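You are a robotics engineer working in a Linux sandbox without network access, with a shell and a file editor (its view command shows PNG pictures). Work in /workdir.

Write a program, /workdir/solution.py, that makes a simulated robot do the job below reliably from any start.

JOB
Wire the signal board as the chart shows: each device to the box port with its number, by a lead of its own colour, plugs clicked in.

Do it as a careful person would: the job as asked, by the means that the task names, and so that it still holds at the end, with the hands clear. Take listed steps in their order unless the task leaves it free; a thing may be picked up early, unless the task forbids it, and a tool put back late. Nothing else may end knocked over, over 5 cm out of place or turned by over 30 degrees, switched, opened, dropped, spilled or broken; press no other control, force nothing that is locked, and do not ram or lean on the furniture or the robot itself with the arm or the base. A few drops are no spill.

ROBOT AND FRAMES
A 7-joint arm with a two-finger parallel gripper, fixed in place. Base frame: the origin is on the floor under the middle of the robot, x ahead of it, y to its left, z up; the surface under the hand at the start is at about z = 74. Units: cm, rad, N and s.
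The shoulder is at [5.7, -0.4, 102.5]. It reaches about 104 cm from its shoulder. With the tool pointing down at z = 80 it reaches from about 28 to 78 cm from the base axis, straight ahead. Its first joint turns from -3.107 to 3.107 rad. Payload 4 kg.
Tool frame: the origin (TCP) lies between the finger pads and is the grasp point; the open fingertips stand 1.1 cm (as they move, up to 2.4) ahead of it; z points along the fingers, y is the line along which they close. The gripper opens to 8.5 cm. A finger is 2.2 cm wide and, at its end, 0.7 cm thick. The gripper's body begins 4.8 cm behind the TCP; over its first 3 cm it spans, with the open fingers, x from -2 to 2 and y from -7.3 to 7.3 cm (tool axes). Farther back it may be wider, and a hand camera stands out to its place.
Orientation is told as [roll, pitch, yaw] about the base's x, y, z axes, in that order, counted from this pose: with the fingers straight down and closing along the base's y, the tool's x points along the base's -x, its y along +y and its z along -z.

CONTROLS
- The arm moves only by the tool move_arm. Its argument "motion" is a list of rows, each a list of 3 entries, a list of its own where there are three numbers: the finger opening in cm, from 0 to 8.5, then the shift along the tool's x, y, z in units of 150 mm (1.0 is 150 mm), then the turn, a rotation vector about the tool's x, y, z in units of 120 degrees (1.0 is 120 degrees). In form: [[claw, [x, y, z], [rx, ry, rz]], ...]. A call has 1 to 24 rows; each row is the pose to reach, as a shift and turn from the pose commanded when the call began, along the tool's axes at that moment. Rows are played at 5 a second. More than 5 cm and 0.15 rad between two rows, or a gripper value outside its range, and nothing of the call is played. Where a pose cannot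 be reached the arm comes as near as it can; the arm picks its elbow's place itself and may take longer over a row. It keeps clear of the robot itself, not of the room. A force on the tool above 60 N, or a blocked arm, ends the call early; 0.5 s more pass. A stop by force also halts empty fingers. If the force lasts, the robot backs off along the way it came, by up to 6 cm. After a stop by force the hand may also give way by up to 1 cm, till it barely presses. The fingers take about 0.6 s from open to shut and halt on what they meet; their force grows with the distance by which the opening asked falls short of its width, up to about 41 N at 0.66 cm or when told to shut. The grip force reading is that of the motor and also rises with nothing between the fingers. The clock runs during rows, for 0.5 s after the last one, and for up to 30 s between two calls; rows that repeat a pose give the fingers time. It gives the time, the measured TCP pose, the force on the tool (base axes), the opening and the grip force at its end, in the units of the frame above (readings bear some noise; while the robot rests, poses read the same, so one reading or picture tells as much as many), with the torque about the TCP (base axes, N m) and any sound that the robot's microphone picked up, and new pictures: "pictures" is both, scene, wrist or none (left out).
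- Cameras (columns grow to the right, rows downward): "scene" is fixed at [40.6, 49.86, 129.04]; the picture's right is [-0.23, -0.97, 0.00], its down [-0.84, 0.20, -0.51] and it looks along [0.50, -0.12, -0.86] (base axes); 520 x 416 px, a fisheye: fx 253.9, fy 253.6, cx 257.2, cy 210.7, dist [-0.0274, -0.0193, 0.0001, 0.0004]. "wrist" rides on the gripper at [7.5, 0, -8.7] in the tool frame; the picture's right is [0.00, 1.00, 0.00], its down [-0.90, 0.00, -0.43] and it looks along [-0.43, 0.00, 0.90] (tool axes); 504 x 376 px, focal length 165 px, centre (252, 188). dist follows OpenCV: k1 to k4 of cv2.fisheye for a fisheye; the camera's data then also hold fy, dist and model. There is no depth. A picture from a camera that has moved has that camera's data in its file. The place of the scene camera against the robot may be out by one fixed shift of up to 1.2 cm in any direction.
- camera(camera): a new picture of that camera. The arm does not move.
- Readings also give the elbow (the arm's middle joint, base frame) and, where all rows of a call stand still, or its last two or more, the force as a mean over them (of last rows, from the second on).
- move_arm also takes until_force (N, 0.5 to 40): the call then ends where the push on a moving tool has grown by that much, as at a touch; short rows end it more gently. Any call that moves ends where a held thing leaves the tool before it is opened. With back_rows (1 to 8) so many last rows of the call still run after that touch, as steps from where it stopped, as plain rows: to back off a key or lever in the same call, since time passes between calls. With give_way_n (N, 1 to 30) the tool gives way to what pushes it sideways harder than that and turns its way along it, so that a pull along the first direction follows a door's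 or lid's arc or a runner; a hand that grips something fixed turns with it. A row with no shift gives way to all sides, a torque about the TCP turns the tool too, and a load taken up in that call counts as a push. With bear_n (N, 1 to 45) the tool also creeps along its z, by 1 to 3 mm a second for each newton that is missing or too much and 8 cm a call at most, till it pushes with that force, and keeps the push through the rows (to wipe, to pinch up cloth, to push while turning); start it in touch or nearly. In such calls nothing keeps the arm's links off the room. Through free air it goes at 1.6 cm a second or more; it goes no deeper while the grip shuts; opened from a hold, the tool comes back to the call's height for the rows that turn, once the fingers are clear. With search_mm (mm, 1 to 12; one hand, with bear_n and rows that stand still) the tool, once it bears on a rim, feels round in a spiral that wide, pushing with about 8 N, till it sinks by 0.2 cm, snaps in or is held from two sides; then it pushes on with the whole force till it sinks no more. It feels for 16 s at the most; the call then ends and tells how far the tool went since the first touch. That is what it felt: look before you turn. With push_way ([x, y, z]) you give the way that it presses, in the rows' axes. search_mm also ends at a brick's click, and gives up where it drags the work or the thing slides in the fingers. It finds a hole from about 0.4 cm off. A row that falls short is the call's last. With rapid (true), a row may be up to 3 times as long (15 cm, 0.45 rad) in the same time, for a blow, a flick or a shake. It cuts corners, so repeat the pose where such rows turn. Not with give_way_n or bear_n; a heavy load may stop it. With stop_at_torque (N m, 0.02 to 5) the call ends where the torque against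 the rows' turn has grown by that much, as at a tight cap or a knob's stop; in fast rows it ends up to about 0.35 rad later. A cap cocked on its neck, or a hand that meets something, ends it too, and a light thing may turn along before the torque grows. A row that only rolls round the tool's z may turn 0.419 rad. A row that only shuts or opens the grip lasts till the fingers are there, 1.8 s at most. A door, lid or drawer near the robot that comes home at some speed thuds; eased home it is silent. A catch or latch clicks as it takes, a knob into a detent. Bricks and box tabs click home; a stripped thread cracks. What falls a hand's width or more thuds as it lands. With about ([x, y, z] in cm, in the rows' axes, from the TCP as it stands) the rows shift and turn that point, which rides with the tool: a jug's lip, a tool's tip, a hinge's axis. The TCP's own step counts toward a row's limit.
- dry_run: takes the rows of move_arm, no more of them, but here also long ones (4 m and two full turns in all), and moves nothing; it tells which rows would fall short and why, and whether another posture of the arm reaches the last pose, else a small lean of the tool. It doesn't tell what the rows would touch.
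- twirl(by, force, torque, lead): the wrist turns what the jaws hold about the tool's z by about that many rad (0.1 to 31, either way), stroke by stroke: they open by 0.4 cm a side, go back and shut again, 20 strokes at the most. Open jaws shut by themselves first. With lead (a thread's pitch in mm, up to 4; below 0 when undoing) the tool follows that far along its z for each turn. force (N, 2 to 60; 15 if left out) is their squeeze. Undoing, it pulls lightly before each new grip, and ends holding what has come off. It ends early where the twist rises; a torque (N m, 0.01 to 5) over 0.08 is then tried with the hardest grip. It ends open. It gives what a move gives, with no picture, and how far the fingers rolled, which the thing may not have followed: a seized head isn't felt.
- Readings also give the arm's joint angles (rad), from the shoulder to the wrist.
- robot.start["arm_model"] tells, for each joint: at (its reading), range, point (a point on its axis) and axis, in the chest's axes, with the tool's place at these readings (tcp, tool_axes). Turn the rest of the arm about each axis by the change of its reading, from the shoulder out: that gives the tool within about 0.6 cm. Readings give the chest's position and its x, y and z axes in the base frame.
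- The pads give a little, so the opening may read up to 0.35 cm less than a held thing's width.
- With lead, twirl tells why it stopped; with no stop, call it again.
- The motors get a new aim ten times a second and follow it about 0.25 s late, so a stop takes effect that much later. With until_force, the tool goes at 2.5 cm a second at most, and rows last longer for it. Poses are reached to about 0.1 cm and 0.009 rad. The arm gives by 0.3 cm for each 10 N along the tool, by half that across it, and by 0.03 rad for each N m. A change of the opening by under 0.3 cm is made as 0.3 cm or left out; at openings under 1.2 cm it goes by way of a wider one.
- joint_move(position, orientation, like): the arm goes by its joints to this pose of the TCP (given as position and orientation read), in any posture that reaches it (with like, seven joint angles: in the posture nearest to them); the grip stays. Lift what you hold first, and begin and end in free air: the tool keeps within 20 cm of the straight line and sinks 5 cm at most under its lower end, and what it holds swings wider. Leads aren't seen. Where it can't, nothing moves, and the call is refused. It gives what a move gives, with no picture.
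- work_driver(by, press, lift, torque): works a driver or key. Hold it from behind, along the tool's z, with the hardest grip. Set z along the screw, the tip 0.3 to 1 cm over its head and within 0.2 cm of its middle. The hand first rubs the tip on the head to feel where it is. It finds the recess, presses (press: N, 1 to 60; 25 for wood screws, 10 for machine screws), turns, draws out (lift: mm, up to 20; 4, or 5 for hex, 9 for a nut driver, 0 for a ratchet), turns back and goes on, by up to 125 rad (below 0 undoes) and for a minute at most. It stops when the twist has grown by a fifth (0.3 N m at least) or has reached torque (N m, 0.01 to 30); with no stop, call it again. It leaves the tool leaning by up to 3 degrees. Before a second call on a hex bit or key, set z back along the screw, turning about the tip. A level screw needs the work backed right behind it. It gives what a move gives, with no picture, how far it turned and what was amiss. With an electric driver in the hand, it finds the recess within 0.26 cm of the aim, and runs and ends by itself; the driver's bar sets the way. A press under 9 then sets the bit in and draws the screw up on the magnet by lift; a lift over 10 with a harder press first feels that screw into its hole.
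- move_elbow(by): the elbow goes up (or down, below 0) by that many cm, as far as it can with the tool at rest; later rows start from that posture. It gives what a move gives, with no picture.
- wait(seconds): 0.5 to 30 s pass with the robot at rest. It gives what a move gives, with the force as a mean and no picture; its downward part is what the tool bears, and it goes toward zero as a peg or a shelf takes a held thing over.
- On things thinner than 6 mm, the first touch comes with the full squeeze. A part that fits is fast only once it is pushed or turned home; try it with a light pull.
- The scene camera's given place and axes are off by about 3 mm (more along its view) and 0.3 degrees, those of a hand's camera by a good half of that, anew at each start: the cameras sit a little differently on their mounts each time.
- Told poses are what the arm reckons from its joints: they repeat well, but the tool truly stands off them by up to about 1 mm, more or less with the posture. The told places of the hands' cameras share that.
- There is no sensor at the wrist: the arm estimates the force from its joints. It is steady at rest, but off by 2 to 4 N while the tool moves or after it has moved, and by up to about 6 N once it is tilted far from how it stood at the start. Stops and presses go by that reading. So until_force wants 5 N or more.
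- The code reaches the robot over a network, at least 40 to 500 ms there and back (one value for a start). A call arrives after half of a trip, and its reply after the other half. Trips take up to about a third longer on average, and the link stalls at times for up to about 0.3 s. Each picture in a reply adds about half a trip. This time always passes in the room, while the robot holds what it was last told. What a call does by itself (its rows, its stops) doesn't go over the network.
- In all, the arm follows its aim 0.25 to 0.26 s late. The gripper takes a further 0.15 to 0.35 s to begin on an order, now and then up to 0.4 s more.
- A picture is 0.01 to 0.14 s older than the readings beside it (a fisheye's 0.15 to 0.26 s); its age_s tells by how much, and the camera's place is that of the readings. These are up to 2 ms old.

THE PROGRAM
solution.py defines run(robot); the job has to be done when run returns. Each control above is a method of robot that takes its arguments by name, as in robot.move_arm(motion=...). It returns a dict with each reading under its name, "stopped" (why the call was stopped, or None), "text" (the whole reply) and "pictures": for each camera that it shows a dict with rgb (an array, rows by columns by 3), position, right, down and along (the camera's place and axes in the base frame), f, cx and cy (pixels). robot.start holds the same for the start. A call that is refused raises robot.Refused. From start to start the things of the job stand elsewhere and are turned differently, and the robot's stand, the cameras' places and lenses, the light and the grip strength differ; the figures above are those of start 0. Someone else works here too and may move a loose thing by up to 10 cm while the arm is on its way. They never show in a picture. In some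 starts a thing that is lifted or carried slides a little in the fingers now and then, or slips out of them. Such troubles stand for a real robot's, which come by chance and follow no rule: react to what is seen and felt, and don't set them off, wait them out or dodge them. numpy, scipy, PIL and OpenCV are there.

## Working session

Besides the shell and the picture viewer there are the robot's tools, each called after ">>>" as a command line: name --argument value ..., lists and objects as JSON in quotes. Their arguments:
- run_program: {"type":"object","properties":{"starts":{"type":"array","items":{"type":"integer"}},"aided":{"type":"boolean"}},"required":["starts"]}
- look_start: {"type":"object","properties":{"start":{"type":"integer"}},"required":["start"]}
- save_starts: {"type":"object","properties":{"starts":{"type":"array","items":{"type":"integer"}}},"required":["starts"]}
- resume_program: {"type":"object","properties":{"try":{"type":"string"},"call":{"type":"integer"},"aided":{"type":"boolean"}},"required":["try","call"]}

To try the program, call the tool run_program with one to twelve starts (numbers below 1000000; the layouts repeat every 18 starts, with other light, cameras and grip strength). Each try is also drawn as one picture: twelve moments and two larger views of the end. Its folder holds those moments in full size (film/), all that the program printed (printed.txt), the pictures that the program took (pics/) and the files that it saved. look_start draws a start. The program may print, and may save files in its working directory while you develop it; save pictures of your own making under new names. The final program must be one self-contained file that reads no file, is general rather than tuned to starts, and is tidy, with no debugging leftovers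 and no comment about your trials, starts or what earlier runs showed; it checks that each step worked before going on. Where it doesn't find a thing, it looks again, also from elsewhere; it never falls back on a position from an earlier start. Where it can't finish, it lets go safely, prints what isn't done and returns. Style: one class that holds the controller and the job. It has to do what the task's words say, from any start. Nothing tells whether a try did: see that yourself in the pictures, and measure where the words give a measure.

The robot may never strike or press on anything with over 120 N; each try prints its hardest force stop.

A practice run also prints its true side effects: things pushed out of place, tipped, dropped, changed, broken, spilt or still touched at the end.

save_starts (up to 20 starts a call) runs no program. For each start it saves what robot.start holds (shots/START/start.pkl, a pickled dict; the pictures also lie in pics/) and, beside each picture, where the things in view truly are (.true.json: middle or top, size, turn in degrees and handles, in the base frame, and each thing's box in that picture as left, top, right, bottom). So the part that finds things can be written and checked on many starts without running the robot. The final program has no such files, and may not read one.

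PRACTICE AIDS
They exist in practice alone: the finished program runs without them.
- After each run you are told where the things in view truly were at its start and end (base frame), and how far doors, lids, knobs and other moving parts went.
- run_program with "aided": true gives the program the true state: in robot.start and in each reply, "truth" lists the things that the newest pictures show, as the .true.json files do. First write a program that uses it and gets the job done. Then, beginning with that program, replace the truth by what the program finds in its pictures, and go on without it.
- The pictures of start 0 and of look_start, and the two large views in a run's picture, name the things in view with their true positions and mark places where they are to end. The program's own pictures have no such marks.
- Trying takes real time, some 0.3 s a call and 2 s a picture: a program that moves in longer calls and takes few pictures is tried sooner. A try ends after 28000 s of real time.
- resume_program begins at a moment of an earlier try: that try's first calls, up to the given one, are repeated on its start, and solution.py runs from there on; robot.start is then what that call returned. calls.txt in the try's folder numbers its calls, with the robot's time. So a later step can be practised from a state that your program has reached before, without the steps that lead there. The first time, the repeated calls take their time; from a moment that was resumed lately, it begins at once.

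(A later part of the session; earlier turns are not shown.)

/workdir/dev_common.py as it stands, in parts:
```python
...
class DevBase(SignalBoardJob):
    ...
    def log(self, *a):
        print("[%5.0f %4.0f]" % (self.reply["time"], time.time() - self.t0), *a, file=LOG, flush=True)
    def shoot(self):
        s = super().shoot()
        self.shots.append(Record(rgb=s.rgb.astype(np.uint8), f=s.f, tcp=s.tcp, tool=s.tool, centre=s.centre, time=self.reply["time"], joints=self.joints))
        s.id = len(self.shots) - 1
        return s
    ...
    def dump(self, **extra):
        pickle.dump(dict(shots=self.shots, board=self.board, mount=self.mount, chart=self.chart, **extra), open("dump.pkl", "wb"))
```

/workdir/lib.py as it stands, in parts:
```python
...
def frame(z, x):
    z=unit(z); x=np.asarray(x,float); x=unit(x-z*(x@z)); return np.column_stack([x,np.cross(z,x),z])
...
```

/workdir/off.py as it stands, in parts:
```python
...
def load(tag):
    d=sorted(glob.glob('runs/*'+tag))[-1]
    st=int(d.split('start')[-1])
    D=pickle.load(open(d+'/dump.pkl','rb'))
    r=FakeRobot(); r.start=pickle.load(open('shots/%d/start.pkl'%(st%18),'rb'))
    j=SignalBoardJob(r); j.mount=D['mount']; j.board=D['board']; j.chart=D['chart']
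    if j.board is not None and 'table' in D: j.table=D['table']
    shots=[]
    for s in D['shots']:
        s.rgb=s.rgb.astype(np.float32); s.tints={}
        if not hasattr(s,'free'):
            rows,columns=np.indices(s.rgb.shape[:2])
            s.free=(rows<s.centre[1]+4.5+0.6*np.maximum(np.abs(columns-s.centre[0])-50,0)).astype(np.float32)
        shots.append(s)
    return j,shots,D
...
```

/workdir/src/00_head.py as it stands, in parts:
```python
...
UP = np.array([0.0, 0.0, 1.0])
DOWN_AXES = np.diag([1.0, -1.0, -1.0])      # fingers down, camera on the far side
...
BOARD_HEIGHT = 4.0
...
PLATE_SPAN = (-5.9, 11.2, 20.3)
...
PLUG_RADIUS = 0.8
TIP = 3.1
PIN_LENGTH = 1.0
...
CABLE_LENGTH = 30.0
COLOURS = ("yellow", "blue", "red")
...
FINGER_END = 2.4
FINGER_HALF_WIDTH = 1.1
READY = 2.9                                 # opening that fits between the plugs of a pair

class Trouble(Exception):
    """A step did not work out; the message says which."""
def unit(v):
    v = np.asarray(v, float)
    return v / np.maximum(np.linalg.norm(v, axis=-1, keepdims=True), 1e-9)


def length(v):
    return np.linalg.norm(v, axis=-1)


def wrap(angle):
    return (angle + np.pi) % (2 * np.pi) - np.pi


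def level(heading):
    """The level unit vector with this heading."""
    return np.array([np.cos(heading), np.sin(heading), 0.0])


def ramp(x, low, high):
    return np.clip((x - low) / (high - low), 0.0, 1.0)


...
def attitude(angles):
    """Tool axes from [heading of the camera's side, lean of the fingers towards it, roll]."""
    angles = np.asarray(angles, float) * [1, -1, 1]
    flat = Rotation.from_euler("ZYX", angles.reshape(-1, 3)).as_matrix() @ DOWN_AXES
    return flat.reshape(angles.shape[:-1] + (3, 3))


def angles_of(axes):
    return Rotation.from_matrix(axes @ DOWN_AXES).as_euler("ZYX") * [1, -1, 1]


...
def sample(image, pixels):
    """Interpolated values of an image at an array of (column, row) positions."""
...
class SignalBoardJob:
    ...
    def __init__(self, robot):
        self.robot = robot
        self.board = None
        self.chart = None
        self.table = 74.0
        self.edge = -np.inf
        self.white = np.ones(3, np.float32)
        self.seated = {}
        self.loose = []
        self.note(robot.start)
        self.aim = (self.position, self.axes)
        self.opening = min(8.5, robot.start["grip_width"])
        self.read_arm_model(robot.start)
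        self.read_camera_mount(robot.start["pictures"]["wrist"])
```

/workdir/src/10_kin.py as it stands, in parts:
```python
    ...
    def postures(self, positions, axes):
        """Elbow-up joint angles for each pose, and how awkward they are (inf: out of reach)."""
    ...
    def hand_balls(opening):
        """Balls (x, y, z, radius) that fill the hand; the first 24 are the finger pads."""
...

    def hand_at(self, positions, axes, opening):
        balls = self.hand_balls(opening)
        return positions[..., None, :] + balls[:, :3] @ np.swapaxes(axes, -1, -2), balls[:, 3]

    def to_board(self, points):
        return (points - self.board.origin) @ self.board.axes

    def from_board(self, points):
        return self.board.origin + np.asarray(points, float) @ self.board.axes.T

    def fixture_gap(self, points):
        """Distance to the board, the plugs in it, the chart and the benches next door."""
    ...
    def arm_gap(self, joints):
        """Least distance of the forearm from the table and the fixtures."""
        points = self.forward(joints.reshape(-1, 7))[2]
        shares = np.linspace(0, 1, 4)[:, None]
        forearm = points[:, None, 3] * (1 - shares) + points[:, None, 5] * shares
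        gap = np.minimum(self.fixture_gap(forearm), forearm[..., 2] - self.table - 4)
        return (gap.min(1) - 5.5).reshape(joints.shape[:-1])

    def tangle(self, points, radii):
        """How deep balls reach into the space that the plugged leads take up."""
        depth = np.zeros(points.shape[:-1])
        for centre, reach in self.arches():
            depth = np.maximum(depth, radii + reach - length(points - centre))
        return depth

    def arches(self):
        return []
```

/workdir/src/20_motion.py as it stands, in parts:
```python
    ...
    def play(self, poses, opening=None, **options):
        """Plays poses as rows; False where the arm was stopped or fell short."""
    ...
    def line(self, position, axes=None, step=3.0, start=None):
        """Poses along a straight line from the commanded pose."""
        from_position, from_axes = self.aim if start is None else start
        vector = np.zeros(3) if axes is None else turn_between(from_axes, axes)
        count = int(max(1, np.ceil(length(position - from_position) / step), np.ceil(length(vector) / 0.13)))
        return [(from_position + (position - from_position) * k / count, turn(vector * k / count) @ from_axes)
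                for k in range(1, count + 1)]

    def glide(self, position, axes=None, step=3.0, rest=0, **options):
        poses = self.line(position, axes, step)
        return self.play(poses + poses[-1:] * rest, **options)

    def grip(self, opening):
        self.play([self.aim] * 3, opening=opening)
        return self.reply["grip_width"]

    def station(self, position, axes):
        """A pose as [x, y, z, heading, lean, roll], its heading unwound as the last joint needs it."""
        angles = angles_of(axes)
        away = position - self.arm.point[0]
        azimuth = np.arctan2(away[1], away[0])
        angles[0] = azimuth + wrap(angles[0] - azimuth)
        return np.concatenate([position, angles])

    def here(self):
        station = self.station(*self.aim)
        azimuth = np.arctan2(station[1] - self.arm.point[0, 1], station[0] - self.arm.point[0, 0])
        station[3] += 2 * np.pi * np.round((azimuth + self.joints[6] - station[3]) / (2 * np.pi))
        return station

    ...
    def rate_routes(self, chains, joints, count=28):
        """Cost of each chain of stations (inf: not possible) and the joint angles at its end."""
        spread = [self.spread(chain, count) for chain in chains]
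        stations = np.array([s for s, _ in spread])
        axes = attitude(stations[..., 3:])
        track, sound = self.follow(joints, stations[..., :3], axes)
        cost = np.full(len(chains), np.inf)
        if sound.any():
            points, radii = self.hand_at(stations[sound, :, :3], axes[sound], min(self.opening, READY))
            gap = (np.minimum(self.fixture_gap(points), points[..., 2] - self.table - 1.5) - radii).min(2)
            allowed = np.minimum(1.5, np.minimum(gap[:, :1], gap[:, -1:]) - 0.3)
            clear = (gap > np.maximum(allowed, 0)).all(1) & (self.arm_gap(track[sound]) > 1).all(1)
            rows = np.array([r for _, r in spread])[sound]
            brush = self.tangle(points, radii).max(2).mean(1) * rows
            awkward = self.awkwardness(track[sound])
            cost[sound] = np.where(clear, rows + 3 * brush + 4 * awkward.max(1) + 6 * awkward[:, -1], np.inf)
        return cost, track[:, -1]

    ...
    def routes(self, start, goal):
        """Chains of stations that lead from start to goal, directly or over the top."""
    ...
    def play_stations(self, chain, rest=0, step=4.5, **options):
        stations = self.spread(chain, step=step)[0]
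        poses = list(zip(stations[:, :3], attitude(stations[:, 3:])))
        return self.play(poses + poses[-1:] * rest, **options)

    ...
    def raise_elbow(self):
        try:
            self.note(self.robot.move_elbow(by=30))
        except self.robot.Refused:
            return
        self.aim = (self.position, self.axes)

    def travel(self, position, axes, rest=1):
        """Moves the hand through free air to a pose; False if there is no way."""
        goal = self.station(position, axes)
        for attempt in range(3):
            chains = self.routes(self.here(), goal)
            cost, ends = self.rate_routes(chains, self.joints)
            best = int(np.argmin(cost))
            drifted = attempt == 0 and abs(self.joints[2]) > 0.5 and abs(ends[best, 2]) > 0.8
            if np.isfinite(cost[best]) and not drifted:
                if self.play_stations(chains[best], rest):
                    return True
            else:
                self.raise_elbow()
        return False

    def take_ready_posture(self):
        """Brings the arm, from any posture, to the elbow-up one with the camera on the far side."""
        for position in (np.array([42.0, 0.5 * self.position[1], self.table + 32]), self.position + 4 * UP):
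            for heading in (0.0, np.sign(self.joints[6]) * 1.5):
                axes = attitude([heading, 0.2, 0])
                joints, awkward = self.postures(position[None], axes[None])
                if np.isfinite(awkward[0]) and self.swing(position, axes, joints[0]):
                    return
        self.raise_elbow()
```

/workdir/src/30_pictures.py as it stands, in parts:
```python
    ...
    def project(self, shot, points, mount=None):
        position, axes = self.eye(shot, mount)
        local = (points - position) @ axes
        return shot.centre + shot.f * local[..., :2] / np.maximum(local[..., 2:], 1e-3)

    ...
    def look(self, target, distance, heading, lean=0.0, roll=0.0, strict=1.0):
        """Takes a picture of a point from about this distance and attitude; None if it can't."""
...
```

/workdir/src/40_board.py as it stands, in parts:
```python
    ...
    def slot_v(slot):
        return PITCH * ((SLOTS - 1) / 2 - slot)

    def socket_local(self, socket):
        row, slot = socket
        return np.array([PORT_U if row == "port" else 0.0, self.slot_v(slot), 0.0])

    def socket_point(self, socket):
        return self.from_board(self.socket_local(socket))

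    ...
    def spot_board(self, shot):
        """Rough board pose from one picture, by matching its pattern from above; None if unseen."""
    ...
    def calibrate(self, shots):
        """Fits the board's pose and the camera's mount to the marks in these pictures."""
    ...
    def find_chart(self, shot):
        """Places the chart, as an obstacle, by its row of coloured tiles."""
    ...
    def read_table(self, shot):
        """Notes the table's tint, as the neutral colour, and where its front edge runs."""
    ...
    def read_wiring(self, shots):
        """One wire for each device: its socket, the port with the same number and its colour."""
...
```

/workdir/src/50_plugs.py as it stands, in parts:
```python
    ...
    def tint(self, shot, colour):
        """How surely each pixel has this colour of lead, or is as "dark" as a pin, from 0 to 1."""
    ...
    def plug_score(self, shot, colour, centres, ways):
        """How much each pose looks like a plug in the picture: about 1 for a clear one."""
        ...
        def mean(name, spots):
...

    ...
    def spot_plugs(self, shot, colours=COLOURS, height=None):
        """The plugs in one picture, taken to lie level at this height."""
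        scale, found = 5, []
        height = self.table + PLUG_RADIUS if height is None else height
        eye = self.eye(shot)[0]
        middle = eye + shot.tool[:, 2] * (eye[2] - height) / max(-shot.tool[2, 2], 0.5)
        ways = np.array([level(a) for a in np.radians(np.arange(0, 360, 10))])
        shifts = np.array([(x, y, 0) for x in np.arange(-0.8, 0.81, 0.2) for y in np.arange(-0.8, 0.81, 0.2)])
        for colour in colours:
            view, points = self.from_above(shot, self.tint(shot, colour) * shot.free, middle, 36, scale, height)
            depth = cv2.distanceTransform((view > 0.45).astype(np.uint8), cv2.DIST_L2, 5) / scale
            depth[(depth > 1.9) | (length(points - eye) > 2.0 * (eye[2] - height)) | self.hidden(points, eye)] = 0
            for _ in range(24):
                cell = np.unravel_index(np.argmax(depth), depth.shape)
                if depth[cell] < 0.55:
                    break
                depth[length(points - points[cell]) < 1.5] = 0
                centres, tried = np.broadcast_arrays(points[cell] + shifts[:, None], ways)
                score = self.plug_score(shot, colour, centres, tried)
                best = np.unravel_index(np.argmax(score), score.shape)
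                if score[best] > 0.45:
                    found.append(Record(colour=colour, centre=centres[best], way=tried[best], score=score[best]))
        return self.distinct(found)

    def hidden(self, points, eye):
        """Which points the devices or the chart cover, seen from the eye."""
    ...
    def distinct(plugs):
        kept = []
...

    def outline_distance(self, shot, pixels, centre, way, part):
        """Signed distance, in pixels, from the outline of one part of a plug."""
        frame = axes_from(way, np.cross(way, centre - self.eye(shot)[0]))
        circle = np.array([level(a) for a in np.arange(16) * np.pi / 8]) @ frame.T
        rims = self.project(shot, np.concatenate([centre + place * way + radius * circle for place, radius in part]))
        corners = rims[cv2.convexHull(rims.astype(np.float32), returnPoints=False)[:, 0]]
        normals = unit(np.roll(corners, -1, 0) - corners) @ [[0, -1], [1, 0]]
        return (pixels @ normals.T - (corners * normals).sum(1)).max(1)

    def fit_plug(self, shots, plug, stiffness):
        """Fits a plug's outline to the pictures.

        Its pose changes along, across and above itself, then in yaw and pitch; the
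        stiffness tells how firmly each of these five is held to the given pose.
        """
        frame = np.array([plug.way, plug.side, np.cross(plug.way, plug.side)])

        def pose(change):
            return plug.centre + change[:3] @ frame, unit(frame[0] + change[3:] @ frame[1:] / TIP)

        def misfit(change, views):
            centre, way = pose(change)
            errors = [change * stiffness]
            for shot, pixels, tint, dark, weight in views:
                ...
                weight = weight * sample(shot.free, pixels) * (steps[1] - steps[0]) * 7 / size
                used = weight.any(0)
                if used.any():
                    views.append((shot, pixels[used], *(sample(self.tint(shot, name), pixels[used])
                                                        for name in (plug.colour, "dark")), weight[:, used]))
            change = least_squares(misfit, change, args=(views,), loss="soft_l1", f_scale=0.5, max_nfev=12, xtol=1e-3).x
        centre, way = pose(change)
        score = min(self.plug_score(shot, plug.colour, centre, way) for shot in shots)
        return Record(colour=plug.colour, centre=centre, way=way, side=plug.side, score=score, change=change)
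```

View /workdir/v/s.png

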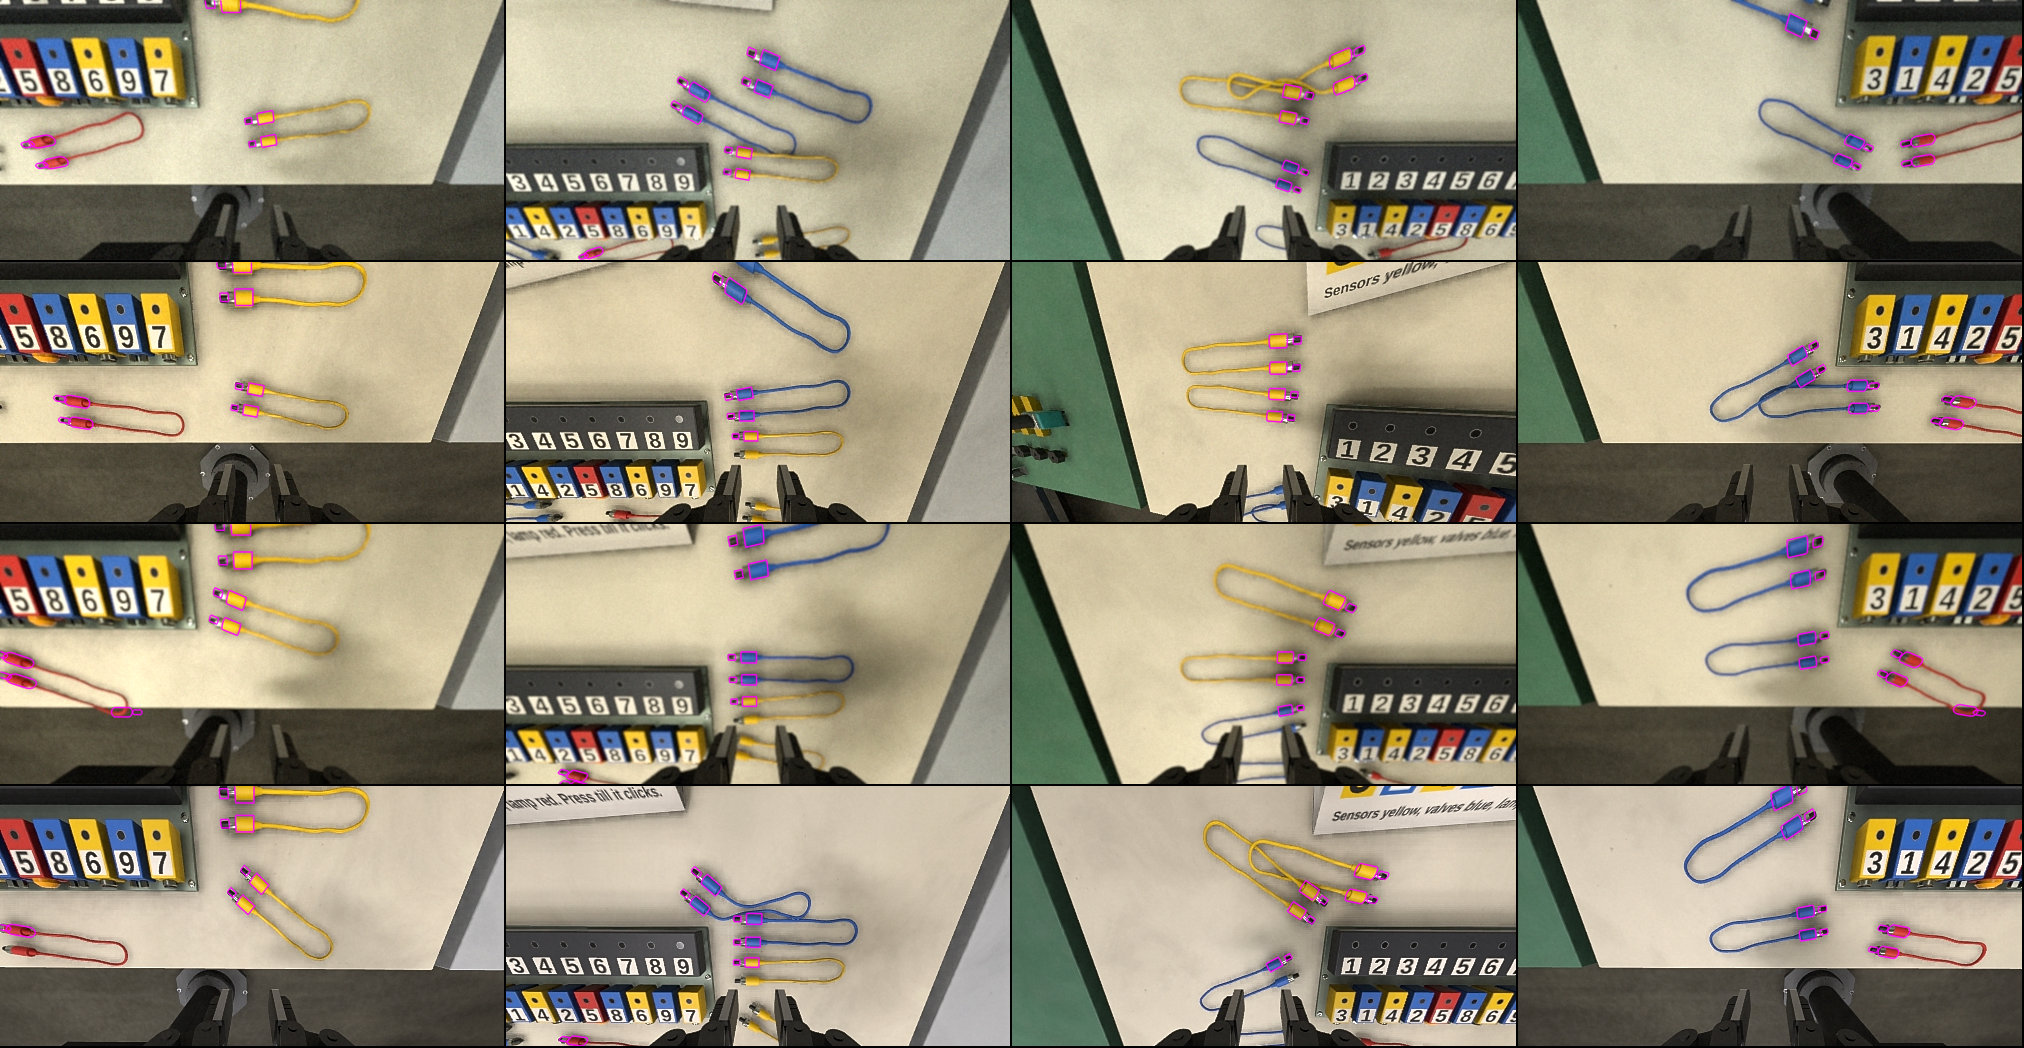

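```bash
cd /workdir; python3 - <<'EOF'
p='/workdir/src/00_head.py'; s=open(p).read()
s=s.replace('''READY = 2.9 ''','''BITE = 0.62                                 # how far the fingers reach below a lying plug's axis
READY = 2.9 ''')
s=s.replace('''        self.seated = {}
        self.loose = []
''','''        self.wires = []
        self.sweep = 1
        self.seated = set()
        self.loose = []
        self.held = None
        self.ground = self.clutter = None
        self.bias = {"device": np.zeros(3), "port": np.zeros(3)}
''')
s=s.replace('''def ramp(''','''def heading_of(v):
    return np.arctan2(v[..., 1], v[..., 0])


def grid(*choices):
    """All combinations of the choices, one array for each."""
    return [a.ravel() for a in np.meshgrid(*choices, indexing="ij")]


def ramp(''')
s=s.replace('''    return np.array([np.cos(heading), np.sin(heading), 0.0])''','''    return np.stack([np.cos(heading), np.sin(heading), np.zeros_like(heading)], -1)''')
open(p,'w').write(s)
p='/workdir/src/10_kin.py'; s=open(p).read()
s=s[:s.index('    def arches(self)')]+'''    def arches(self):
        """Balls along the likely course of each plugged lead."""
        balls = []
        for wire in self.wires:
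            if wire.device in self.seated:
                start = self.socket_point(wire.device)
                span = (self.socket_point(wire.port) - start) * (wire.port in self.seated)
                height = 0.85 * np.sqrt(CABLE_LENGTH ** 2 - span @ span) / 2 if span.any() else 3.0
                for angle in np.linspace(0.15, np.pi - 0.15, 13):
                    rise = np.sin(angle)
                    balls.append((start + span * (1 - np.cos(angle)) / 2 + (3.5 + height * rise) * UP, 0.6 + 1.6 * rise))
        return balls

'''
s=s.replace('''        balls = self.hand_balls(opening)
''','''        balls = self.hand_balls(opening)
        if self.held is not None and with_plug:
            balls = np.vstack([balls] + [[*(self.held.centre + s * self.held.way), 0.5] for s in (1.5, TIP - 0.5)])
''').replace("def hand_at(self, positions, axes, opening):","def hand_at(self, positions, axes, opening, with_plug=True):")
open(p,'w').write(s)
p='/workdir/src/20_motion.py'; s=open(p).read()
a=s.index('    def travel('); b=s.index('    def take_ready_posture')
s=s[:a]+'''    def take_route(self, plan, rest=1):
        """Plays the best of the chains that plan(here) offers; False if none is possible."""
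        for attempt in range(2):
            chains, extra = plan(self.here())
            cost, ends = self.rate_routes(chains, self.joints)
            best = int(np.argmin(cost + extra))
            drifted = attempt == 0 and abs(self.joints[2]) > 0.5 and abs(ends[best, 2]) > 0.8
            if np.isfinite(cost[best]) and not drifted:
                if self.play_stations(chains[best], rest):
                    return True
                if self.reply["stopped"]:
                    raise Trouble("the hand was stopped on its way: " + self.reply["stopped"])
            self.raise_elbow()
        return False

    def travel(self, position, axes, rest=1):
        """Moves the hand through free air to a pose; False if there is no way."""
        return self.take_route(lambda here: (self.routes(here, self.station(position, axes)), 0), rest)

'''+s[b:]
s=s.replace("points[..., 2] - self.table - 1.5) - radii).min(2)\n            allowed = np.minimum(1.5, np.minimum(gap[:, :1], gap[:, -1:]) - 0.3)","points[..., 2] - self.table - 0.5) - radii).min(2)\n            allowed = np.minimum(1.5, np.minimum(gap[:, :1], gap[:, -1:]) - 0.3)")
open(p,'w').write(s)
p='/workdir/src/50_plugs.py'; s=open(p).read()
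s=s.replace("if score[best] > 0.45:","if score[best] > 0.55:")
s=s.replace("ways = np.array([level(a) for a in np.radians(np.arange(0, 360, 10))])","ways = level(np.radians(np.arange(0, 360, 10)))")
s=s.replace("circle = np.array([level(a) for a in np.arange(16) * np.pi / 8]) @ frame.T","circle = level(np.arange(16) * np.pi / 8) @ frame.T")
s=s.replace("frame = np.array([plug.way, plug.side, np.cross(plug.way, plug.side)])","side = unit(np.cross(UP, plug.way)) if side is None else side\n        frame = np.array([plug.way, side, np.cross(plug.way, side)])")
s=s.replace("def fit_plug(self, shots, plug, stiffness):","def fit_plug(self, shots, plug, stiffness, side=None):").replace(" side=plug.side,","")
s+='''    def in_clear_view(self, shot, points):
        eye = self.eye(shot)[0]
        pixels = self.project(shot, points)
        inside = (np.abs(pixels - shot.centre) < shot.centre - 12).all(-1) & (sample(shot.free, pixels - [0, -10]) > 0.9)
        return inside & (length(points - eye) < 1.7 * (eye[2] - self.table)) & ~self.hidden(points, eye)

    def take_stock(self, shot):
        """Brings the list of loose plugs and the map of what lies on the table up to date."""
        found = [plug for plug in self.spot_plugs(shot) if plug.score > 0.65]
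        unseen = [plug for plug in self.loose if not self.in_clear_view(shot, plug.centre)]
        self.loose = self.distinct(found + unseen)
        coloured = cv2.dilate(np.max([self.tint(shot, colour) for colour in COLOURS], 0), np.ones((3, 3)))
        seen = self.in_clear_view(shot, self.ground)
        self.clutter[seen] = sample(coloured, self.project(shot, self.ground[seen])) > 0.5
        return found

    def room_at(self, points):
        """Distance on the table to the nearest lead seen there."""
        room = cv2.distanceTransform((~self.clutter).astype(np.uint8), cv2.DIST_L2, 5) * 0.4
        return sample(room, (points - self.ground[0, 0]) @ self.board.axes[:, 1::-1] / 0.4)

'''
open(p,'w').write(s)
EOF
cat > src/60_grasp.py <<'EOF'
    # -------------------------------------------------------------- grasping

    @staticmethod
    def grasp_poses(centres, ways, leans, flips, skews, rolls):
        """Tool poses that pinch a plug's barrel with a corner of the pads.

        The fingers lean towards the camera's side, which is that of the plug's tip
        or, flipped, of its tail; they may be skewed and rolled against the plug.
        """
        pitch = np.arcsin(np.clip(ways[..., 2], -1, 1)) * (1 - 2 * flips)
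        heading = heading_of(ways) + np.pi * flips + skews
        axes = (attitude(np.stack([heading, pitch, rolls], -1)) @ DOWN_AXES
                @ attitude(np.stack([0 * leans, leans, 0 * leans], -1)))
        bite = BITE - 1.5 * np.abs(np.sin(rolls))
        slope = np.maximum(np.abs(np.sin(leans)), 1e-6)
        inward = np.minimum(bite / slope / 2, FINGER_HALF_WIDTH)
        spot = np.stack([np.sign(leans) * (inward - FINGER_HALF_WIDTH), 0 * leans,
                         FINGER_END - (bite - inward * slope) / np.cos(leans)], -1)
        return centres - (axes @ spot[..., None])[..., 0], axes

    def pose_cost(self, positions, axes, opening, floor=0.05):
        """Cost of hand poses by reach and clearance; inf where one is not possible."""
        points, radii = self.hand_at(positions, axes, opening, with_plug=False)
        gap = self.fixture_gap(points) - radii
        low = points[..., 2] - radii - self.table
        cost = np.full(len(positions), np.inf)
        free = (gap[:, :24].min(1) > 0.15) & (gap[:, 24:].min(1) > 0.4) & (low.min(1) > floor)
        if free.any():
            joints, awkward = self.postures(positions[free], axes[free])
            cost[free] = (awkward + np.where(self.arm_gap(joints) > 1, 0, np.inf) + ramp(gap[free].min(1), 1.2, 0)
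                          + 0.4 * self.tangle(points[free], radii).max(1))
        return cost

    def plan_grasp(self, plug, for_plugging):
        """The best grasp of a plug, either fit for plugging it in or just for moving it."""
        if for_plugging:
            leans, flips, skews, rolls = grid(np.radians([52, 48, 44, 56]), [0], [0.0], [0.0])
            wish = 4 * np.abs(leans - leans[0])
        else:
            leans, flips, skews, rolls = grid(np.radians([-20, 0, 20, 35, 45, 55]), [0, 1],
                                              np.radians([0, -12, 12, -24, 24, -34, 34]), np.radians([0, -9, 9]))
            wish = 0.5 * np.abs(leans) + 4 * np.abs(skews) + 8 * np.abs(rolls)
        positions, axes = self.grasp_poses(plug.centre, plug.way, leans, flips, skews, rolls)
        cost = wish + self.pose_cost(positions, axes, READY)
        best = int(np.argmin(cost))
        if cost[best] > 7:
            return None
        return Record(position=positions[best], axes=axes[best], skew=skews[best], cost=cost[best] + self.crowding(plug),
                      opening=READY + 2.0 * abs(skews[best]))

    def crowding(self, plug):
        """Grows with the leads that lie where the fingers would close on this plug."""
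        side = unit(np.cross(UP, plug.way))
        spots = np.array([plug.centre + s * plug.way + k * side for s in (-1.2, -0.4, 0.4, 1.2) for k in (-2.0, -1.5, 1.5, 2.0)])
        return 8 * np.mean(self.room_at(spots) < 0.15)

    def inspect(self, plug, grasp):
        """Measures a plug from two places behind its grasp pose; None if it isn't there."""
        shots = []
        for aside in (-4.0, 4.0):
            offsets = np.array([(0, aside + shift, -back) for back in (6, 9) for shift in (0, -4, 4)])
            positions = grasp.position + offsets @ grasp.axes.T + 1.5 * UP
            cost = self.pose_cost(positions, np.tile(grasp.axes, (len(offsets), 1, 1)), READY, floor=1.5)
            if shots:
                cost[np.abs((positions - shots[0].tcp) @ grasp.axes[:, 1]) < 3] = np.inf
            cost += 0.6 * np.arange(len(cost))
            if np.isfinite(cost.min()) and self.travel(positions[np.argmin(cost)], grasp.axes, rest=2):
                shots.append(self.shoot())
            else:
                shots.append(self.look(plug.centre + aside * grasp.axes[:, 1], 20, heading_of(plug.centre), 0.4))
            if shots[-1] is None:
                raise Trouble("the plug cannot be looked at")
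        return self.measure(plug, shots)

    def measure(self, plug, shots):
        """The pose of the plug nearest to this one, from two pictures; None if there is none."""
        near = [p for p in self.spot_plugs(shots[0], [plug.colour], plug.centre[2]) if length(p.centre - plug.centre) < 1.8]
        if not near:
            return None
        eye = self.eye(shots[0])[0]
        heights, pitches = grid(np.arange(-0.3, 1.6, 0.15), np.radians(np.arange(-24, 25, 8)))
        centres = near[0].centre + np.outer(heights, (eye - near[0].centre) / (eye[2] - near[0].centre[2]))
        ways = np.outer(np.cos(pitches), near[0].way) + np.outer(np.sin(pitches), UP)
        score = sum(self.plug_score(shot, plug.colour, centres, ways) for shot in shots) - 0.1 * np.abs(pitches)
        best = int(np.argmax(score))
        plug = self.fit_plug(shots, Record(colour=plug.colour, centre=centres[best], way=ways[best]), 1.0)
        self.trace("measured", plug.centre - [0, 0, self.table], np.degrees([heading_of(plug.way), np.arcsin(plug.way[2])]), plug.score)
        if plug.centre[2] < self.table + PLUG_RADIUS + 0.25 and abs(plug.way[2]) < 0.12:
            plug.centre[2], plug.way = self.table + PLUG_RADIUS, level(heading_of(plug.way))
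            plug = self.fit_plug(shots, plug, np.array([1, 1, 1000, 1, 1000]))
        return plug if plug.score > 0.6 else None

    def forget(self, plug):
        self.loose = [other for other in self.loose if length(other.centre - plug.centre) > 1.5]

    def take(self, plug, for_plugging):
        """Looks closely at a plug, pinches it and lifts it a little."""
        self.forget(plug)
        grasp = self.plan_grasp(plug, for_plugging)
        plug = self.inspect(plug, grasp)
        if plug is None:
            raise Trouble("the plug is no longer where it was")
        grasp = self.plan_grasp(plug, for_plugging)
        self.opening = READY if grasp is None else grasp.opening
        if grasp is None or not self.travel(grasp.position + 2.5 * UP, grasp.axes, rest=0):
            self.loose.append(plug)
            raise Trouble("the plug is out of reach")
        self.glide(grasp.position + 0.9 * UP, step=0.8)
        if not self.glide(grasp.position, step=0.3, rest=1, until_force=9) and self.position[2] > grasp.position[2] + 0.25:
            self.glide(grasp.position + 4 * UP)
            raise Trouble("the fingers met something beside the plug")
        width = self.grip(0.0)
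        way = self.axes.T @ plug.way
        centre = self.axes.T @ (plug.centre - self.position)
        self.trace("grip", width, self.reply["grip_force"], centre, way, self.position - grasp.position)
        if abs(width - 2 * PLUG_RADIUS) > (0.16 if for_plugging else 0.5):
            self.grip(READY)
            self.glide(grasp.position + 4 * UP)
            raise Trouble("the fingers did not close on the plug alone")
        self.held = Record(colour=plug.colour, centre=centre * [1, 0, 1], way=unit(way * [1, 0, 1]))
        self.glide(grasp.position + 3 * UP, step=1.5)

    def check_hold(self):
        """Looks at the plug in the fingers; gives how it sits against how it was taken."""
        if abs(self.reply["grip_width"] - 2 * PLUG_RADIUS) > 0.5:
            raise Trouble("the plug slipped out of the fingers")
        shot = self.shoot()
        shot.free = np.ones_like(shot.free)
        expected = Record(colour=self.held.colour, centre=shot.tcp + shot.tool @ self.held.centre, way=shot.tool @ self.held.way)
        seen = self.fit_plug([shot], expected, np.array([0.5, 1, 2, 2, 2]), side=shot.tool[:, 1])
        self.trace("hold", seen.change, seen.score)
        return seen

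    def release(self):
        self.grip(READY)
        self.held = None

    def set_down(self, anchor=None):
        """Lays the held plug on a free spot where it can be taken for plugging, and lets go."""
        held = self.held
        start = self.position + self.axes @ held.centre
        now = heading_of(self.axes @ held.way) if abs((self.axes @ held.way)[2]) < 0.9 else angles_of(self.axes)[0]
        u, v, heading = grid(np.arange(self.edge + 6, 24, 3.0), np.arange(-48, 49, 3.0), np.radians(np.arange(-100, 101, 20)))
        centres, ways = self.from_board(np.column_stack([u, v, 0 * u + PLUG_RADIUS - BOARD_HEIGHT])), level(heading)
        room = np.min([np.minimum(self.room_at(centres + s * ways), self.fixture_gap(centres + s * ways)) for s in (-4, -1, 2, 4)], 0)
        wrist = centres - 24 * ways - self.arm.point[0]
        cost = (length(centres - start) / 10 + 0.7 * np.abs(wrap(heading - now)) + 6 * ramp(room, 4.0, 1.5)
                + 8 * ramp(length(wrist[:, :2]), 62, 72) + 3 * ramp(length(centres[:, :2]), 62, 76)
                + 3 * ramp(self.to_board(centres - 7 * ways)[:, 0], self.edge + 2, self.edge - 2))
        if anchor is not None:
            cost += 20 * ramp(length(centres - 5 * ways - anchor), 15, 20) + 2 * np.abs(wrap(heading - self.sweep * np.pi / 2))
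        order = np.argsort(np.where(room > 1.5, cost, np.inf))[:150]
        centres, ways, cost = centres[order], ways[order], cost[order]
        zero = np.zeros(len(order))
        cost += self.pose_cost(*self.grasp_poses(centres, ways, zero + np.radians(52), zero, zero, zero), READY)
        flipped = held.way[0] < 0
        lean = np.pi / 2 - np.arctan2(abs(held.way[0]), held.way[2] * (-1 if flipped else 1))
        axes = attitude(np.column_stack([heading_of(ways) + np.pi * flipped, zero + lean, zero]))
        positions = centres - axes @ held.centre + 0.15 * UP
        cost += self.pose_cost(positions, axes, READY, floor=-1.5)
        for best in np.argsort(cost)[:3]:
            if np.isfinite(cost[best]) and self.travel(positions[best] + 3.5 * UP, axes[best], rest=0):
                self.glide(positions[best] + 1.5 * UP, step=1.0)
                self.glide(positions[best], step=0.3, until_force=7)
                self.release()
                self.glide(positions[best] + 4 * UP)
                self.trace("set down", self.to_board(centres[best]), np.degrees(heading_of(ways[best])), cost[best])
                return Record(colour=held.colour, centre=centres[best], way=ways[best], score=0.7)
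        raise Trouble("there is no place to lay the plug")

EOF
cat > src/70_insert.py <<'EOF'
    # -------------------------------------------------------------- plugging

    def upright_poses(self, point, headings):
        """Tool poses that hold the plug pin down with its tip at the point."""
        lean = -np.arctan2(self.held.way[0], self.held.way[2])
        axes = attitude(np.column_stack([headings, 0 * headings + lean, 0 * headings]))
        return point - axes @ (self.held.centre + TIP * self.held.way), axes

    def plan_insertion(self, socket):
        """The side from which the hand best reaches a socket, as a heading."""
        usual = -self.sweep * np.radians(145 if socket[0] == "device" else 90)
        changes = np.radians(np.arange(-175, 180, 5))
        positions, axes = self.upright_poses(self.socket_point(socket) - PIN_LENGTH * UP, usual + changes)
        cost = self.pose_cost(positions, axes, READY - 0.4) + 1.5 * np.abs(changes)
        cost += 0.5 * self.pose_cost(positions + 5 * UP, axes, READY - 0.4)
        best = int(np.argmin(cost))
        self.trace("insertion", socket, np.degrees(usual + changes[best]), cost[best])
        if not np.isfinite(cost[best]):
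            raise Trouble("the socket cannot be reached")
        return usual + changes[best]

    def hover(self, socket, heading, height):
        positions, axes = self.upright_poses(self.socket_point(socket) + height * UP, np.array([heading]))
        return self.station(positions[0], axes[0])

    def carry_lead(self, socket, heading):
        """Hoists a lead by its held plug, lays its free end in front of the board and goes to the device."""
        goal = self.hover(socket, heading, 2.5)
        lane, v = (self.edge + PLATE_SPAN[0]) / 2, self.slot_v(socket[1])
        lean = goal[4]

        def plan(here):
            chains, extra = [], []
            u0, v0, _ = self.to_board(here[:3])
            aside = v0 if u0 < PLATE_SPAN[0] - 2 else np.sign(v0) * max(abs(v0) + 3, 28)

            def at(u, v, height, heading, lean):
                return np.array([*self.from_board([u, v, height - BOARD_HEIGHT]), heading, lean, 0.0])

            for top, pull, tilt in zip(*grid([33.0, 30.0], [0.0, 0.4, 0.8], [0.0, 0.35])):
                u1 = u0 + pull * (lane - u0)
                middle = (here[3] + goal[3]) / 2 if abs(here[3] - goal[3]) > 2 else goal[3]
                touch = at(lane, v + 19 * self.sweep, top, goal[3], 0) - 4 * np.append(-level(goal[3]), [0, 0, 0])
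                chain = [here, at((u0 + u1) / 2, (v0 + aside) / 2, 16, here[3], here[4] / 2), at(u1, aside, top, here[3], tilt),
                         at(lane, aside, top, middle, 0), touch, touch - [0, 0, top - 27, 0, 0, 0],
                         at(lane, v + 5 * self.sweep, 17, goal[3], lean / 2), at(lane + 1, v - 2 * self.sweep, 13, goal[3], lean), goal]
                chains.append(chain)
                extra.append(20 * pull + 3 * (33 - top) + 5 * tilt)
            return chains, np.array(extra)

        if not self.take_route(plan, rest=2):
            raise Trouble("there is no way to the device")

    def carry_free_end(self, wire, heading):
        """Takes the second plug over its own device to the port, turning so that the lead does not twist."""
        goal = self.hover(wire.port, heading, 2.5)
        device = self.socket_point(wire.device)

        def plan(here):
            chains, extra = [], []
            for top, tilt in zip(*grid([17.0, 14.0, 11.0], [0.0, 0.3])):
                up = np.array([*here[:2], device[2] + 9, here[3], here[4] / 2, 0])
                up[:2] += 0.3 * (device - here[:3])[:2]
                over = np.array([*(device + self.board.axes @ [-3, 2 * self.sweep, top]), (here[3] + goal[3]) / 2, tilt, 0])
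                above = np.array([*goal[:2], device[2] + top - 2, goal[3], goal[4] / 2, 0])
                above[:2] += (2 * level(goal[3]) + 0.2 * (device - goal[:3]))[:2]
                chains.append([here, up, over, above, goal + [0, 0, 3, 0, 0, 0], goal])
                extra.append(3 * (17 - top) + 5 * tilt)
            return chains, np.array(extra)

        if not self.take_route(plan, rest=2):
            raise Trouble("there is no way to the port")

    def tip_height(self, socket):
        tip = self.position + self.axes @ (self.held.centre + TIP * self.held.way)
        return tip[2] - self.socket_point(socket)[2]

    def peck(self, socket, position, axes, clear):
        """Lowers the pin lightly at one spot; gives how high its tip then is over the board."""
        over = position + clear * UP
        lifted = np.append(self.aim[0][:2], over[2])
        self.play(self.line(lifted, axes, 1.0) + self.line(over, axes, 1.0, (lifted, axes)))
        self.glide(position + (clear - 1.3) * UP, step=0.12, until_force=6)
        return self.tip_height(socket)

    def insert(self, socket, heading):
        """Feels for the socket with the pin and pushes the plug in until it clicks."""
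        seen = self.check_hold()
        positions, axes = self.upright_poses(self.socket_point(socket), np.array([heading]))
        position, axes = positions[0], axes[0]
        surface = self.peck(socket, position + 0.95 * self.board.axes[:, 0], axes, 0.6)
        out, across = level(heading), np.cross(UP, level(heading))
        spots = np.column_stack(grid(np.arange(-4, 5), np.arange(-2, 3))).astype(float)
        spots[:, 0] += spots[:, 1] % 2 / 2
        spots *= [0.24, 0.21]
        tried = []
        for a, b in spots[np.argsort(np.hypot(spots[:, 0], 1.5 * spots[:, 1]), kind="stable")][:19]:
            height = self.peck(socket, position + a * out + b * across, axes, surface + 0.3)
            tried.append(round(height - surface, 2))
            if height < surface - 0.18:
                break
        else:
            self.trace("pecks", surface, tried)
            raise Trouble("the pin did not find the socket")
        inside = self.position + self.axes @ (self.held.centre + TIP * self.held.way) - self.socket_point(socket)
        heard = self.reply.get("heard")
        self.glide(self.aim[0] - 1.7 * UP, step=0.2, until_force=28)
        self.trace("pecks", round(surface, 2), tried, (a, b), np.array([inside @ out, inside @ across]), heard, "push", self.tip_height(socket) - surface, self.reply.get("heard"), self.reply["stopped"])
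        if "snap" not in str(heard) + str(self.reply.get("heard")):
            raise Trouble("the plug did not click in")
        self.seated.add(socket)
        self.opening = READY - 0.4
        self.grip(self.opening)
        self.held = None
        position, axes = self.aim
        self.play(self.line(position - 3 * axes[:, 2] + 0.5 * out, step=1.5)
                  + self.line(position - 7 * axes[:, 2] + 1.5 * out, start=(position - 3 * axes[:, 2] + 0.5 * out, axes)))
        self.opening = READY

EOF
cat > src/80_job.py <<'EOF'
    # ------------------------------------------------------------------- job

    def trace(self, *words):
        pass

    def survey(self):
        """Finds the board, the chart and the leads, and calibrates the hand's camera on the way."""
        self.take_ready_posture()
        self.grip(READY)
        for x, y in ((58, 6), (58, -20), (58, 30), (45, 0), (72, 0)):
            shot = self.look(np.array([x, y, self.table + BOARD_HEIGHT]), 44, 0, 0.25)
            self.board = shot and self.spot_board(shot)
            if self.board:
                break
        else:
            raise Trouble("the board was not found")
        self.chart = Record(origin=self.board.origin, axes=self.board.axes, low=(20, -60, -9), high=(60, 60, 28))
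        overview = shot
        for aside in (0, 15, -15):
            shot = self.look(self.from_board([26, aside, 0]), 48, 0, 0.7)
            if shot and self.find_chart(shot):
                break
        views = [self.look(self.from_board([3, v, 0]), distance, heading, lean) for v, distance, heading, lean in
                 ((4, 20, 1.5, 0.35), (0, 21, 0, 0.1), (0, 20, 0, 0.65), (-4, 20, -1.5, 0.35))]
        scans = [self.look(self.from_board([u, v, -BOARD_HEIGHT]), 30, 0, 0.1) for u, v in
                 ((-4, -28), (18, -28), (18, 30), (-4, 30))]
        views, scans = [s for s in views if s], [s for s in scans if s]
        if not self.calibrate(views + scans):
            raise Trouble("the board could not be measured")
        self.read_table(overview)
        self.wires = self.read_wiring(views)
        if not self.wires:
            raise Trouble("the labels could not be read")
        self.sweep = 1 if self.to_board(self.arm.point[0])[1] < 3 else -1
        self.wires.sort(key=lambda wire: self.sweep * wire.port[1])
        u, v = np.meshgrid(np.arange(self.edge - 3, 40, 0.4), np.arange(-60, 60, 0.4), indexing="ij")
        self.ground = self.from_board(np.stack([u, v, 0 * u + 0.3 - BOARD_HEIGHT], -1))
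        self.clutter = np.zeros(u.shape, bool)
        for shot in scans:
            self.take_stock(shot)

    def scan(self, point, distance=28):
        shot = self.look(point, distance, heading_of(point), 0.15, strict=0.5)
        return self.take_stock(shot) if shot else []

    def choose_plug(self, plugs):
        """The plug that is best taken next, and whether it can be taken for plugging right away."""
        rated = []
        for plug in plugs:
            for direct in (True, False):
                grasp = self.plan_grasp(plug, direct)
                if grasp:
                    rated.append((grasp.cost + 2 * (not direct) + self.to_board(plug.centre)[0] / 3, len(rated), plug, direct))
                    break
        return min(rated)[2:] if rated else (None, False)

    def plug_device(self, wire):
        for _ in range(4):
            plug, direct = self.choose_plug([p for p in self.loose if p.colour == wire.colour])
            if plug is None:
                raise Trouble("no %s lead was found" % wire.colour)
            self.trace("chosen", plug.colour, self.to_board(plug.centre), np.degrees(heading_of(plug.way)), direct)
            self.take(plug, direct)
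            if direct:
                break
            moved = self.set_down()
            self.scan((moved.centre + plug.centre) / 2)
        heading = self.plan_insertion(wire.device)
        self.carry_lead(wire.device, heading)
        self.insert(wire.device, heading)
        self.scan(plug.centre - 3 * plug.way)

    def plug_port(self, wire):
        device = self.socket_point(wire.device)
        expected = self.from_board([(self.edge + PLATE_SPAN[0]) / 2, self.slot_v(wire.device[1]) + 15 * self.sweep, PLUG_RADIUS - BOARD_HEIGHT])
        for _ in range(3):
            plugs = [p for p in self.scan(expected, 24) if p.colour == wire.colour and length(p.centre - device) < 28]
            if not plugs:
                raise Trouble("the lead's free end was not found")
            plug = min(plugs, key=lambda p: length(p.centre - expected))
            direct = self.plan_grasp(plug, True) is not None
            self.trace("free end", self.to_board(plug.centre) - self.socket_local(wire.device), np.degrees(heading_of(plug.way)), direct)
            self.take(plug, direct)
            if direct:
                break
            self.set_down(device)
        heading = self.plan_insertion(wire.port)
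        self.carry_free_end(wire, heading)
        self.insert(wire.port, heading)

EOF
cat >> dev_common.py <<'EOF'
    def trace(self, *a):
        self.log(*[np.round(x, 2) if isinstance(x, (float, np.floating)) else x for x in a], "#%d" % (len(self.shots) - 1))
    def scene(self):
        self.robot.camera(camera="scene")
EOF
sed -i 's/chart=self.chart, \*\*extra/chart=self.chart, table=self.table, white=self.white, edge=self.edge, **extra/' dev_common.py
sed -i "s/    if j.board is not None and 'table' in D: j.table=D\['table'\]/    for k in ('table','white','edge'):\n        if k in D: setattr(j,k,D[k])/" off.py
cat > d_a.py <<'EOF'
def run(robot):
    j = DevBase(robot)
    try:
        j.survey(); j.log("survey", j.board.origin, len(j.loose))
        for w in j.wires[:3]:
            j.plug_device(w)
            j.plug_port(w)
        j.look(j.from_board([3, 5, 4]), 30, 0, 0.6)
    except Exception:
        j.log(traceback.format_exc())
    j.dump()
EOF
./build.sh d_a.py
```

```text
(no output)
```

>>> run_program --starts '[0,1]'

```text
start 0: the program ran to its end; ended at 143 s after 74 calls; force stops 0; side effects: sb blue3 lead a is still touched; picture: runs/012_start0/film.png
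truly, at the start (base frame, cm): yellow lead middle [69.1, 34.3, 74.3]; yellow plug middle [68.3, 24.2, 74.8], turned 111.0 degrees; yellow plug middle [71.7, 24.6, 74.8], turned 153.0 degrees; blue lead middle [43.0, 41.1, 74.3]; blue plug middle [38.2, 32.3, 74.8], turned 28.0 degrees; blue plug middle [41.4, 31.2, 74.8], turned 133.0 degrees; yellow lead middle [71.3, 43.4, 74.5]; yellow plug middle [70.0, 33.3, 74.8], turned -7.0 degrees; yellow plug middle [73.7, 33.5, 74.8], turned 5.0 degrees; blue lead middle [49.6, 42.2, 74.3]; blue plug middle [48.5, 32.2, 74.8], turned 50.0 degrees; blue plug middle [51.8, 32.4, 74.8], turned 155.0 degrees; red lead middle [40.3, 2.4, 74.3]; red plug middle [37.0, 12.0, 74.8], turned -144.0 degrees; red plug middle [40.4, 12.5, 74.8], turned -17.0 degrees; blue lead middle [70.0, -22.1, 74.3]
truly, at the end (base frame, cm): yellow lead middle [69.1, 34.3, 74.3]; yellow plug middle [68.3, 24.2, 74.8], turned 111.0 degrees; yellow plug middle [71.7, 24.6, 74.8], turned 153.0 degrees; blue lead middle [55.4, 26.3, 83.5]; blue plug middle [51.2, 19.7, 79.6], turned -101.0 degrees; blue plug middle [50.0, 32.7, 75.3], turned -121.0 degrees; yellow lead middle [71.3, 43.4, 74.5]; yellow plug middle [70.0, 33.3, 74.8], turned -7.0 degrees; yellow plug middle [73.7, 33.5, 74.8], turned 5.0 degrees; blue lead middle [63.1, 32.0, 85.5]; blue plug middle [60.3, 24.8, 80.1], turned -80.0 degrees; blue plug middle [58.6, 30.6, 76.1], turned -81.0 degrees; red lead middle [40.3, 2.4, 74.3]; red plug middle [37.0, 12.0, 74.8], turned -144.0 degrees; red plug middle [40.4, 12.5, 74.8], turned -17.0 degrees; blue lead middle [70.0, -22.1, 74.3]

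start 1: the program ran to its end; ended at 79 s after 42 calls; force stops 0; side effects: none; picture: runs/012_start1/film.png
truly, at the start (base frame, cm): yellow lead middle [62.1, 52.5, 74.3]; yellow plug middle [60.5, 42.5, 74.8], turned 110.0 degrees; yellow plug middle [63.9, 42.6, 74.8], turned 160.0 degrees; blue lead middle [40.1, 52.4, 74.3]; blue plug middle [37.8, 42.6, 74.8], turned 43.0 degrees; blue plug middle [41.2, 42.4, 74.8], turned 148.0 degrees; yellow lead middle [73.6, 54.6, 74.3]; yellow plug middle [72.8, 44.6, 74.8], turned 115.0 degrees; yellow plug middle [76.1, 44.9, 74.8], turned 164.0 degrees; blue lead middle [53.0, 56.3, 74.3]; blue plug middle [52.6, 46.2, 74.8], turned 54.0 degrees; blue plug middle [56.0, 46.7, 74.8], turned 159.0 degrees; red lead middle [37.6, 11.8, 74.3]; red plug middle [36.4, 21.9, 74.8], turned -156.0 degrees; red plug middle [39.8, 21.7, 74.8], turned -29.0 degrees; blue lead middle [62.6, -19.8, 74.3]
truly, at the end (base frame, cm): yellow lead middle [62.1, 52.5, 74.3]; yellow plug middle [60.5, 42.5, 74.8], turned 110.0 degrees; yellow plug middle [63.9, 42.6, 74.8], turned 160.0 degrees; blue lead middle [34.8, 40.5, 74.3]; blue plug middle [39.5, 31.6, 74.8], turned -147.0 degrees; blue plug middle [42.2, 33.7, 74.8], turned -144.0 degrees; yellow lead middle [73.6, 54.6, 74.3]; yellow plug middle [72.8, 44.6, 74.8], turned 115.0 degrees; yellow plug middle [76.1, 44.9, 74.8], turned 164.0 degrees; blue lead middle [53.0, 56.3, 74.3]; blue plug middle [52.6, 46.2, 74.8], turned 54.0 degrees; blue plug middle [56.0, 46.7, 74.8], turned 159.0 degrees; red lead middle [37.6, 11.8, 74.3]; red plug middle [36.4, 21.9, 74.8], turned -156.0 degrees; red plug middle [39.8, 21.7, 74.8], turned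 -29.0 degrees; blue lead middle [62.6, -19.8, 74.3]
```

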